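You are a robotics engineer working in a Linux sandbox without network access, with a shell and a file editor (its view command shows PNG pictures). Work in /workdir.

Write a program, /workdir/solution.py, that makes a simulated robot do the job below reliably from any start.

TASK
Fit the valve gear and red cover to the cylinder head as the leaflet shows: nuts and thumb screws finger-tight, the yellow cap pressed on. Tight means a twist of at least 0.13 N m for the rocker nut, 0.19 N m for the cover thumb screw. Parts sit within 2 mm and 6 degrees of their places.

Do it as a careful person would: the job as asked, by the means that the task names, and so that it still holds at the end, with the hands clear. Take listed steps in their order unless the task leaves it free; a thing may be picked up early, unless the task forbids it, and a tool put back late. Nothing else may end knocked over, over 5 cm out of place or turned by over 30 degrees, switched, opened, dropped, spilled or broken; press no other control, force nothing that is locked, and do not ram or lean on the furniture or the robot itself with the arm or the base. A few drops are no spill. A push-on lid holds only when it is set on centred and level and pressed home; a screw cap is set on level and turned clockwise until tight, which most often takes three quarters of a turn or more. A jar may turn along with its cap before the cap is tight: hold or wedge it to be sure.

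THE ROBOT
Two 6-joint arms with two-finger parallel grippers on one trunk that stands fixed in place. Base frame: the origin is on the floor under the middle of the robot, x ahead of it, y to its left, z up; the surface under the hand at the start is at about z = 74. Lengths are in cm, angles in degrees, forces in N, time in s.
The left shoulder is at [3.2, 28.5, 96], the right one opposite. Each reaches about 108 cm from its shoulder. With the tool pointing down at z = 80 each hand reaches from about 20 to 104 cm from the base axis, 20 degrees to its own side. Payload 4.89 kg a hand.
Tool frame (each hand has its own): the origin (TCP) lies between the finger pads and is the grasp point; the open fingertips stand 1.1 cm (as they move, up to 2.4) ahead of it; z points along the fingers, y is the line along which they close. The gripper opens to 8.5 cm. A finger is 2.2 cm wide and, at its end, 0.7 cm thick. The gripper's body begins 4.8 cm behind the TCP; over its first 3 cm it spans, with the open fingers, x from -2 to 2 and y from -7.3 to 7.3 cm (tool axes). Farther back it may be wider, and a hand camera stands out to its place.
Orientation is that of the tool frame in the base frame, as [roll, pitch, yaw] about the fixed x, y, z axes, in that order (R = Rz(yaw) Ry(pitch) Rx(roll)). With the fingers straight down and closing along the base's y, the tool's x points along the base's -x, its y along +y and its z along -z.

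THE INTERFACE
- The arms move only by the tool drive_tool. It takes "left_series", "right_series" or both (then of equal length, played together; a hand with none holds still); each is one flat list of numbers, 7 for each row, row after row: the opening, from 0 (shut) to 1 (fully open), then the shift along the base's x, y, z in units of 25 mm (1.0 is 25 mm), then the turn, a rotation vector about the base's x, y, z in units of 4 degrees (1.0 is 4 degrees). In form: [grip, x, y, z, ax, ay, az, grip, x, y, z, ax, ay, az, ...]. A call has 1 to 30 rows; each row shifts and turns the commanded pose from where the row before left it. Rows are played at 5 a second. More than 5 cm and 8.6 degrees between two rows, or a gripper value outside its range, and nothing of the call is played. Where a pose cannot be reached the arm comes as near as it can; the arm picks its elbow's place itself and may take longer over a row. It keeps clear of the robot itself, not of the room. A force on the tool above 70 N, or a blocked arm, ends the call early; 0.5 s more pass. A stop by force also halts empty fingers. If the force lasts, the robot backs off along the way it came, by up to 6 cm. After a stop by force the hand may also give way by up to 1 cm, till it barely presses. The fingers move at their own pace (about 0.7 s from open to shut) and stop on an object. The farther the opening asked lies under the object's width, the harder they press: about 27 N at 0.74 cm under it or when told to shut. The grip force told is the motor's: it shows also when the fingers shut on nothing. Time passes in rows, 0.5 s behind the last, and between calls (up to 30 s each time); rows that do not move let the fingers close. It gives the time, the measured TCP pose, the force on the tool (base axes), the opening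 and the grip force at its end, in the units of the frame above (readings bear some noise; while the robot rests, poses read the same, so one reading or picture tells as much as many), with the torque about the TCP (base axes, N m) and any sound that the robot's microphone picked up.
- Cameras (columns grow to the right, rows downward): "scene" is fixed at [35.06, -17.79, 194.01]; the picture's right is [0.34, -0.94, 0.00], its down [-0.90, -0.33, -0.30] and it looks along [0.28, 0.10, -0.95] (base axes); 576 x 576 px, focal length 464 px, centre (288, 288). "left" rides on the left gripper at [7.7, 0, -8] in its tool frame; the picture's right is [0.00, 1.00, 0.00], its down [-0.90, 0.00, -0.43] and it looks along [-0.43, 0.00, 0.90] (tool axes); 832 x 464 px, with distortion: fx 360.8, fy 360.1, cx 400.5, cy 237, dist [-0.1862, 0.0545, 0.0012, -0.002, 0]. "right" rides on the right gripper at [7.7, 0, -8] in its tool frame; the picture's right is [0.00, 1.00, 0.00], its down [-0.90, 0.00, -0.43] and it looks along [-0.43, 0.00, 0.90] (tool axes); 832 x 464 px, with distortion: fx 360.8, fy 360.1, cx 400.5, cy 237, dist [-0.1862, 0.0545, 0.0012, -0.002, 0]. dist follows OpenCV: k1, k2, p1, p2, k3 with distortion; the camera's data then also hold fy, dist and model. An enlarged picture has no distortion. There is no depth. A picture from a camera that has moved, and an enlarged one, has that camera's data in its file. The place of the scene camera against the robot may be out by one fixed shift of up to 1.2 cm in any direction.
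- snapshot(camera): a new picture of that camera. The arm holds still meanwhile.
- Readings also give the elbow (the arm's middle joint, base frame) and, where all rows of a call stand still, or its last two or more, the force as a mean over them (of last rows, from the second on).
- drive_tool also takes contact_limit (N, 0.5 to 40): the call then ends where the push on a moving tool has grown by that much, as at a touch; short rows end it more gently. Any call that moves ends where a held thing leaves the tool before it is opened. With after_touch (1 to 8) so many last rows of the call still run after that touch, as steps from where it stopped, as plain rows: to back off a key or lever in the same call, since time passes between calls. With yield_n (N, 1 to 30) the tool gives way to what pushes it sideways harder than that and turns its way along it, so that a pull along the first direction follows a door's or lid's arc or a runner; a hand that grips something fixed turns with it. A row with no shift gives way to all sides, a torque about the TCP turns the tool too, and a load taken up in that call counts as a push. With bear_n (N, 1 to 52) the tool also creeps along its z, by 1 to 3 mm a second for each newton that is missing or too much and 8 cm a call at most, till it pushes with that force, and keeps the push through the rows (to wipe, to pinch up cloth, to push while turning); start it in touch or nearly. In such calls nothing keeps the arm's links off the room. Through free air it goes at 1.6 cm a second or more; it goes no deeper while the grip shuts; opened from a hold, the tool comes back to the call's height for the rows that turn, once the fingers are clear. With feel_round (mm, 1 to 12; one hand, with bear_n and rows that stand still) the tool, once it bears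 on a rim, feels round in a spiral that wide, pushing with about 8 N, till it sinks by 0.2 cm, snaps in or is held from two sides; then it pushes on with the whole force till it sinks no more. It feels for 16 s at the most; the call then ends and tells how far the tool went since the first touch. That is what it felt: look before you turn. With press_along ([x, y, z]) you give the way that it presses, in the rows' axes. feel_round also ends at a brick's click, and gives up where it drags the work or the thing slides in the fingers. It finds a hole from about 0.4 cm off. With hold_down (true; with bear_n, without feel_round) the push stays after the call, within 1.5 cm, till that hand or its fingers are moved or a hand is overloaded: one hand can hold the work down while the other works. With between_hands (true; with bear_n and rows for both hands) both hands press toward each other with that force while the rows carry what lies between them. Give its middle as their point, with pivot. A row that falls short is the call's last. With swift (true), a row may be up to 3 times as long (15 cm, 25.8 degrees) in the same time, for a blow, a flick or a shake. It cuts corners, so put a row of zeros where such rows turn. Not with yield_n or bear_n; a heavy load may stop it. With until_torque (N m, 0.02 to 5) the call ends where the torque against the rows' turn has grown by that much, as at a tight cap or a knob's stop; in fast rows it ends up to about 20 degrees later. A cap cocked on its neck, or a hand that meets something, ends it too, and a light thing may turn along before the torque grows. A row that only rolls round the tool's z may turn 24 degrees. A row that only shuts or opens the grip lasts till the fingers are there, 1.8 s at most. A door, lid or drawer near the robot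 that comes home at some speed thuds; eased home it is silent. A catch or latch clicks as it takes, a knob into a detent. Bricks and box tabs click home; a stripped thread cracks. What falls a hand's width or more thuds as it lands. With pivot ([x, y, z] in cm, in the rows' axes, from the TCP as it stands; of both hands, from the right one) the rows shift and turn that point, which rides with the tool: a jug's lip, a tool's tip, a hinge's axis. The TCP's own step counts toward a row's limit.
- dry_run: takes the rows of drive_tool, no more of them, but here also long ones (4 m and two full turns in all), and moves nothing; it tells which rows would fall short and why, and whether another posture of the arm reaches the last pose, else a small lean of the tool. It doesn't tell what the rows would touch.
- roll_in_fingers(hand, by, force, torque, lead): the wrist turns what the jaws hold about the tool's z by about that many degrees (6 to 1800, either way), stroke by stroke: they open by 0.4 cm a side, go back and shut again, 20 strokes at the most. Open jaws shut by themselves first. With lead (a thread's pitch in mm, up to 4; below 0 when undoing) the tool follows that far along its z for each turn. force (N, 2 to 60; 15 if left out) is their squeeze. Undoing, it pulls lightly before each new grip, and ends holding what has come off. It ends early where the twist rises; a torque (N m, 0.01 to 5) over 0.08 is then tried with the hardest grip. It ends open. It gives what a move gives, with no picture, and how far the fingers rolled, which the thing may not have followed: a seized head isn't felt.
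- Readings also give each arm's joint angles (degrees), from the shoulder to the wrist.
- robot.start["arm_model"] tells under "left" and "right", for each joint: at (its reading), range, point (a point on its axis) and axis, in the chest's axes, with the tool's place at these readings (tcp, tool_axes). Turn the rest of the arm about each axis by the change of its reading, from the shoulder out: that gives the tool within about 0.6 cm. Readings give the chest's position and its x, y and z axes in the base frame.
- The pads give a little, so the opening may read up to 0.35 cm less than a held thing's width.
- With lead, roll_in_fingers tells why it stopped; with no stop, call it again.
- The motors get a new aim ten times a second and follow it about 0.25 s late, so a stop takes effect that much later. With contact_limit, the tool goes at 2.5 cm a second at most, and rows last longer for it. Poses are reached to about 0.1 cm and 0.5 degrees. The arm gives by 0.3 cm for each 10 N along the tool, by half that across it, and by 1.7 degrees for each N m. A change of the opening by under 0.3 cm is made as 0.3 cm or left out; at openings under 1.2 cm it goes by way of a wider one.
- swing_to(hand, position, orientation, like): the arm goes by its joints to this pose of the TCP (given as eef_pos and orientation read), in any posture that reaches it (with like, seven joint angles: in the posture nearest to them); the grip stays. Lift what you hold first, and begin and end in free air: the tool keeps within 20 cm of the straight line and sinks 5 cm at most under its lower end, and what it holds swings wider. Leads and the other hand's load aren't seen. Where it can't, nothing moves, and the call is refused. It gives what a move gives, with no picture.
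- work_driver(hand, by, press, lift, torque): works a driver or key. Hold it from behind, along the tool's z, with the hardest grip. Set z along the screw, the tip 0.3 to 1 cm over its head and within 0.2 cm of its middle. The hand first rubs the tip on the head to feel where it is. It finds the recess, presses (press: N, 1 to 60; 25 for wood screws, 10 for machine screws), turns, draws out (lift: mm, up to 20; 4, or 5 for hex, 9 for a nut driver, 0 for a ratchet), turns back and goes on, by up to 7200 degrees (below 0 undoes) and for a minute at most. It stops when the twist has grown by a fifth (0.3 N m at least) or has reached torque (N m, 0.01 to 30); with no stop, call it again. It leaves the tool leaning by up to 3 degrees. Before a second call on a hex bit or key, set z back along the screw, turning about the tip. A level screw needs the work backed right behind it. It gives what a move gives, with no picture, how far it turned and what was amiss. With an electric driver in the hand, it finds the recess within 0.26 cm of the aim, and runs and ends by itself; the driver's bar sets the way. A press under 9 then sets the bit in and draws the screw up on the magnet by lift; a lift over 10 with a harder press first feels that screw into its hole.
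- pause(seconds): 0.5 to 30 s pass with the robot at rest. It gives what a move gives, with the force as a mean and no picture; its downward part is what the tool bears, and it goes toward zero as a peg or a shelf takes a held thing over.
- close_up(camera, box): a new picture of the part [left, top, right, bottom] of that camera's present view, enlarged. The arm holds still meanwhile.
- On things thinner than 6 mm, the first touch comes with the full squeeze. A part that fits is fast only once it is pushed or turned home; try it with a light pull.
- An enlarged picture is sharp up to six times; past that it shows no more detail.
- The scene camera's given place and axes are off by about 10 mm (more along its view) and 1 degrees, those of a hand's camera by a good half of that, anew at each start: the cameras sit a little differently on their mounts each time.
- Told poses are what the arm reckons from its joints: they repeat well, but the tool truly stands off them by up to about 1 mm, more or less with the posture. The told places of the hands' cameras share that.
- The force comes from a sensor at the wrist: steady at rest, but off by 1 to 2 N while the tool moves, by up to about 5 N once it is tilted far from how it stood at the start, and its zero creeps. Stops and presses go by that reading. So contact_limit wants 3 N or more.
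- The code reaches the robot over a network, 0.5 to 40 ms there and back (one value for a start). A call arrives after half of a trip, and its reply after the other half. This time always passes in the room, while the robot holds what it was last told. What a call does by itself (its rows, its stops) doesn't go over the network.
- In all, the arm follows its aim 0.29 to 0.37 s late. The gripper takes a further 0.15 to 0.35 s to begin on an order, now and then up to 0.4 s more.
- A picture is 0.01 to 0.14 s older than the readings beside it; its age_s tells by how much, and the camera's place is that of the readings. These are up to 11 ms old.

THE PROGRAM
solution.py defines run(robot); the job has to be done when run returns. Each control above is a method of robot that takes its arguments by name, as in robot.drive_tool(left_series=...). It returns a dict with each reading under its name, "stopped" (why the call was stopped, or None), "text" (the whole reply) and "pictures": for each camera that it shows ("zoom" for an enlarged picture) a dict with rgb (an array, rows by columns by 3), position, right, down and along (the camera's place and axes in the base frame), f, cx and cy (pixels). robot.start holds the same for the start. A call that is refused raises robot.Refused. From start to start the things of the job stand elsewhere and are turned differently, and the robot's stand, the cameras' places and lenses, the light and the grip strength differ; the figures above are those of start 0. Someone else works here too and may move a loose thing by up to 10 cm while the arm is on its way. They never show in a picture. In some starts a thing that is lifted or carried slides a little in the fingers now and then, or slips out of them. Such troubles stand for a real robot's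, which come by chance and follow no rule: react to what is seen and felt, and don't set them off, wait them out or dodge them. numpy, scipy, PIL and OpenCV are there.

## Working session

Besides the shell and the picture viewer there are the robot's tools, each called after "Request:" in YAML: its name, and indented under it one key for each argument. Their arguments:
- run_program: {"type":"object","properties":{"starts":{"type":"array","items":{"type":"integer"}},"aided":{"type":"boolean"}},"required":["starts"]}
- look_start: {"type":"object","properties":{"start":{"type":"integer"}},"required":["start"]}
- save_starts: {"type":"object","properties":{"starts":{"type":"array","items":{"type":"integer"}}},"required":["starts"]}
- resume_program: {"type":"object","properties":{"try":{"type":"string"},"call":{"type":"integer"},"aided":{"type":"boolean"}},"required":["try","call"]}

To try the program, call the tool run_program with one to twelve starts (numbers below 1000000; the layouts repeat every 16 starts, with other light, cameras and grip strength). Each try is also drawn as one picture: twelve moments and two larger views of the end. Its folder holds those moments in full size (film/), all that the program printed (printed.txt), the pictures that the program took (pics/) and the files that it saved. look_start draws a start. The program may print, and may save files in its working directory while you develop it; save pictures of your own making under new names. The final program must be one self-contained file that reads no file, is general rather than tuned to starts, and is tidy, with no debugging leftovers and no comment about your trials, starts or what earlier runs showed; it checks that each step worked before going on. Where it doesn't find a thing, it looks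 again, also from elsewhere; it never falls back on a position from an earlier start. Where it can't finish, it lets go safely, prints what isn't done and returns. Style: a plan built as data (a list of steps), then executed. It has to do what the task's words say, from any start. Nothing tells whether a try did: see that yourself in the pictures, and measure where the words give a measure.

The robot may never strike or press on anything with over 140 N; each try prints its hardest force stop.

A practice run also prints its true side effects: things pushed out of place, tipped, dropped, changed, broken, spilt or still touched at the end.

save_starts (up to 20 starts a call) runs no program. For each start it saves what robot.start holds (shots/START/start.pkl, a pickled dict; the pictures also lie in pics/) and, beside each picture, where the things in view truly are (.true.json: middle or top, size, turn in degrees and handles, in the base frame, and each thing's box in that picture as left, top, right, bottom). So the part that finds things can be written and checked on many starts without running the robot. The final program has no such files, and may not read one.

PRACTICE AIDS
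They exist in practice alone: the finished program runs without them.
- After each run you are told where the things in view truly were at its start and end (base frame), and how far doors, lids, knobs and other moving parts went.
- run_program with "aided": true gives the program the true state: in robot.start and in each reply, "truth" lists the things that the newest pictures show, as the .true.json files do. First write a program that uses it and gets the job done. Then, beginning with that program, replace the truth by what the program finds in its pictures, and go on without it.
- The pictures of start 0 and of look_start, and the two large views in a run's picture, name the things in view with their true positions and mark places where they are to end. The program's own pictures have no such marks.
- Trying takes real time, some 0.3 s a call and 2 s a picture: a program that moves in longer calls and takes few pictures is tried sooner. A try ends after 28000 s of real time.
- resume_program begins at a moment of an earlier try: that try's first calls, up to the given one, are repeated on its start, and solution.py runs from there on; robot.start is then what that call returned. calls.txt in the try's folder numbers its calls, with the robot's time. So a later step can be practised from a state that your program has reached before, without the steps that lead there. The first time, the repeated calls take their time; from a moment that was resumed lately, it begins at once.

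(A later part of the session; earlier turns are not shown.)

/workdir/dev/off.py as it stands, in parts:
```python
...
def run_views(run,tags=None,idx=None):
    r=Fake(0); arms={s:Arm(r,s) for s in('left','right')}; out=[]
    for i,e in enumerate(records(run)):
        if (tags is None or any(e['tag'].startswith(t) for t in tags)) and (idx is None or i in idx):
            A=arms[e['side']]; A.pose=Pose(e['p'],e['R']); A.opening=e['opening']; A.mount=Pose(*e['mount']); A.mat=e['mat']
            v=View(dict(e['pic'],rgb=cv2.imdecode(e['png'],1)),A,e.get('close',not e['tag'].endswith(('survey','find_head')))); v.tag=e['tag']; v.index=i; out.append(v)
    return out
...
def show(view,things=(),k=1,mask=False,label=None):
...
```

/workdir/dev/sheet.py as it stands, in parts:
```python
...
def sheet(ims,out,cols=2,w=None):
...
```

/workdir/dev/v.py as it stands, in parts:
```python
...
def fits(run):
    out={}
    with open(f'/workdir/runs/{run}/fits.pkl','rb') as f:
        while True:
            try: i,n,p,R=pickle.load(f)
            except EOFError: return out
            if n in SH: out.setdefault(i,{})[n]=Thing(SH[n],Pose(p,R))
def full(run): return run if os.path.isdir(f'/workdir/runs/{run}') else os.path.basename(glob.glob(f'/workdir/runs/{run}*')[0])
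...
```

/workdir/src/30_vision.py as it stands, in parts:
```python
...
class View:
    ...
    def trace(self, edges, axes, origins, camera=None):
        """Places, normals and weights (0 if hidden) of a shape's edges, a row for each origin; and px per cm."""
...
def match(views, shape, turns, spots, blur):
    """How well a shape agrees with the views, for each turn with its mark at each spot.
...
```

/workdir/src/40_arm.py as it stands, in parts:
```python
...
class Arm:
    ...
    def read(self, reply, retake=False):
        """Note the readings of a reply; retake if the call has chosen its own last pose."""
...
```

View /workdir/view/a.png

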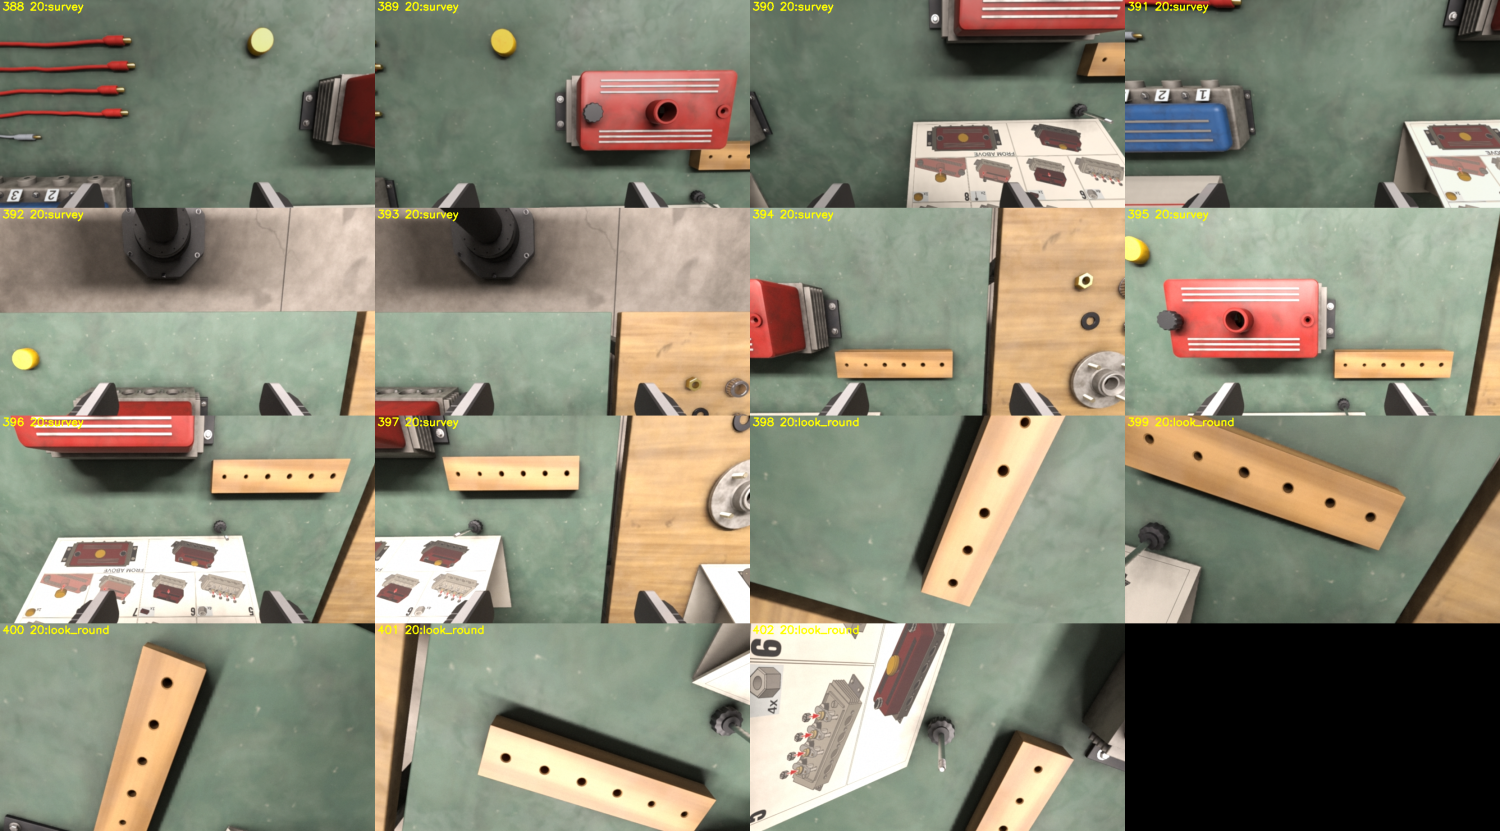

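```bash
cd /workdir/dev; export OMP_NUM_THREADS=1; cat > pk.py <<'E'
# pk.py RUN:idx[:Wcrop] ... sheet from several runs
from v import *
ims=[]
for a in sys.argv[1:]:
    if ':' not in a: continue
    run,i=a.split(':')[:2]; run=full(run if '_' in run else '026_start'+run); v=run_views(run,idx=[int(i)])[0]
    im=show(v,[] if 'raw' in sys.argv else fits(run).get(v.index,{}).values(),mask='mask' in sys.argv,label=' ')
    h,w=im.shape[:2]
    if 'crop' in sys.argv: im=np.ascontiguousarray(im[:,(w-h)//2:(w+h)//2])
    cv2.putText(im,a+' '+v.tag,(5,22),0,.7,(0,255,255),2); ims.append(im)
sheet(ims,'/workdir/view/a.png',next((int(a[1:]) for a in sys.argv if a[0]=='c' and a[1:].isdigit()),3))
E
python pk.py 74:321 74:323 74:263 74:264 74:268 79:297 79:298 79:257 79:258 79:256 79:278 79:281 79:154 79:349 79:350 crop c5; for r in 73 74 77 78 79; do grep -B1 "fit collar" ../runs/026_start$r/trace.txt | grep -A1 "sight$" | grep -v "^--" | paste - - | awk '{printf "%s:%s%s%s ", $2,$6,$7,$8}' | tr ' ' '\n' | awk 'NR%3==0' | tr '\n' ' '; echo; done
```

```text
126:[54.079.5174. 145:[55.398.1274. 151:[83.3612.7674. 157:[67.9327.3774. 163:[63.3328.5574. 
187:[84.21-4.8674. 193:[53.245.9774. 199:[76.1121.7374. 219:[74.119.9974. 225:[67.1222.3874. 
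143:[54.62-11.58 149:[47.267.8274. 169:[53.9220.8574. 175:[64.9924.6174. 181:[58.99-3.7874. 185:[58.0823.9874. 
127:[44.88-8.4274. 149:[44.88-8.3974. 155:[73.365.4374. 161:[50.5228.9574. 167:[64.1535.8174. 
127:[48.67-23.78 175:[56.4416.5974. 181:[82.7311.9474. 217:[70.81-3.5774. 223:[87.5426.2374. 
```

View /workdir/view/a.png

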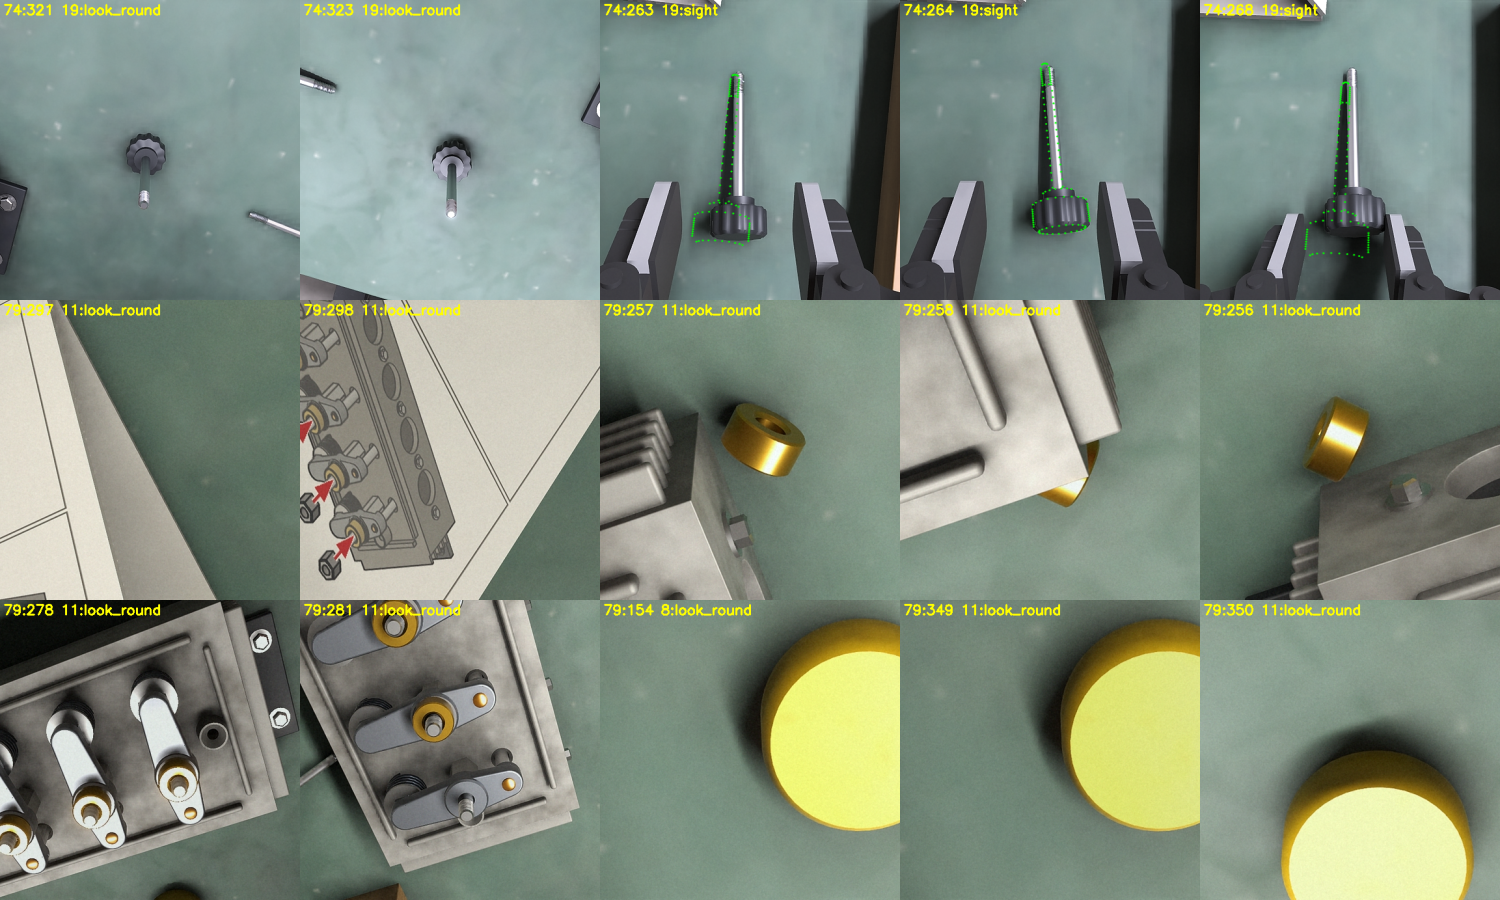

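```bash
cd /workdir/runs; cat > /tmp/s.py <<'E'
import glob,re,numpy as np
n=0;tot=0
for f in sorted(glob.glob('0*/trace.txt')):
    L=open(f).read().split('\n'); pos={}; dist={}; step=''; t0={}; hits=[]; carries=0
    for l in L:
        if l.startswith('===='): step=l.split()[3]
        m=re.match(r'(\d+) drive ([lr]) (\d+) .*-> \[([^\]]*)\].* w ([\d.]+) (.*) ?t ([\d.]+)',l)
        if not m: continue
        s=m[2]; p=np.array(eval(m[4])); w=float(m[5])
        if s in pos:
            d=np.linalg.norm(p-pos[s][0])
            if m[3]=='1' and w<pos[s][1]-.4 and p[2]<92 and w>.3 and pos[s][1]<8: dist[s]=0; t0[s]=(float(m[7]),p); carries+=1
            elif s in dist: dist[s]+=d
        if 'left the tool' in m[6] and s in dist: hits.append('%s d%.0f t%.0f h%.0f'%(step,dist[s],float(m[7])-t0[s][0],p[2]-t0[s][1][2])); del dist[s]
        pos[s]=(p,w)
    if carries>3: tot+=1; print(f[:11],carries,hits) if hits else None
print(tot)
E
python /tmp/s.py
```

```text
019_start1/ 13 ['cover d6 t1 h6']
019_start14 5 ['thumb d20 t5 h20']
022_start42 26 ['thumb d35 t8 h22']
023_start49 16 ['nut d4 t1 h4']
023_start50 21 ['thumb d24 t3 h24']
023_start53 16 ['nut d4 t1 h4']
023_start55 29 ['rocker d5 t2 h5', 'thumb d12 t2 h12', 'thumb d34 t6 h22']
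023_start59 10 ['rocker d27 t6 h13']
025_start55 9 [' d5 t2 h5', ' d5 t4 h4', ' d4 t1 h4']
026_start74 30 ['rocker d8 t3 h8', 'thumb d4 t2 h4', 'thumb d11 t3 h10']
026_start78 19 ['rocker d4 t2 h4', 'collar d4 t1 h4', 'nut d12 t3 h12']
36
```

```bash
cd /workdir/dev; export OMP_NUM_THREADS=1; python pk.py 73:144 73:150 74:218 77:180 78:148 79:216 79:257 75:165 75:185 75:186 crop raw c5
```

```text
(no output)
```

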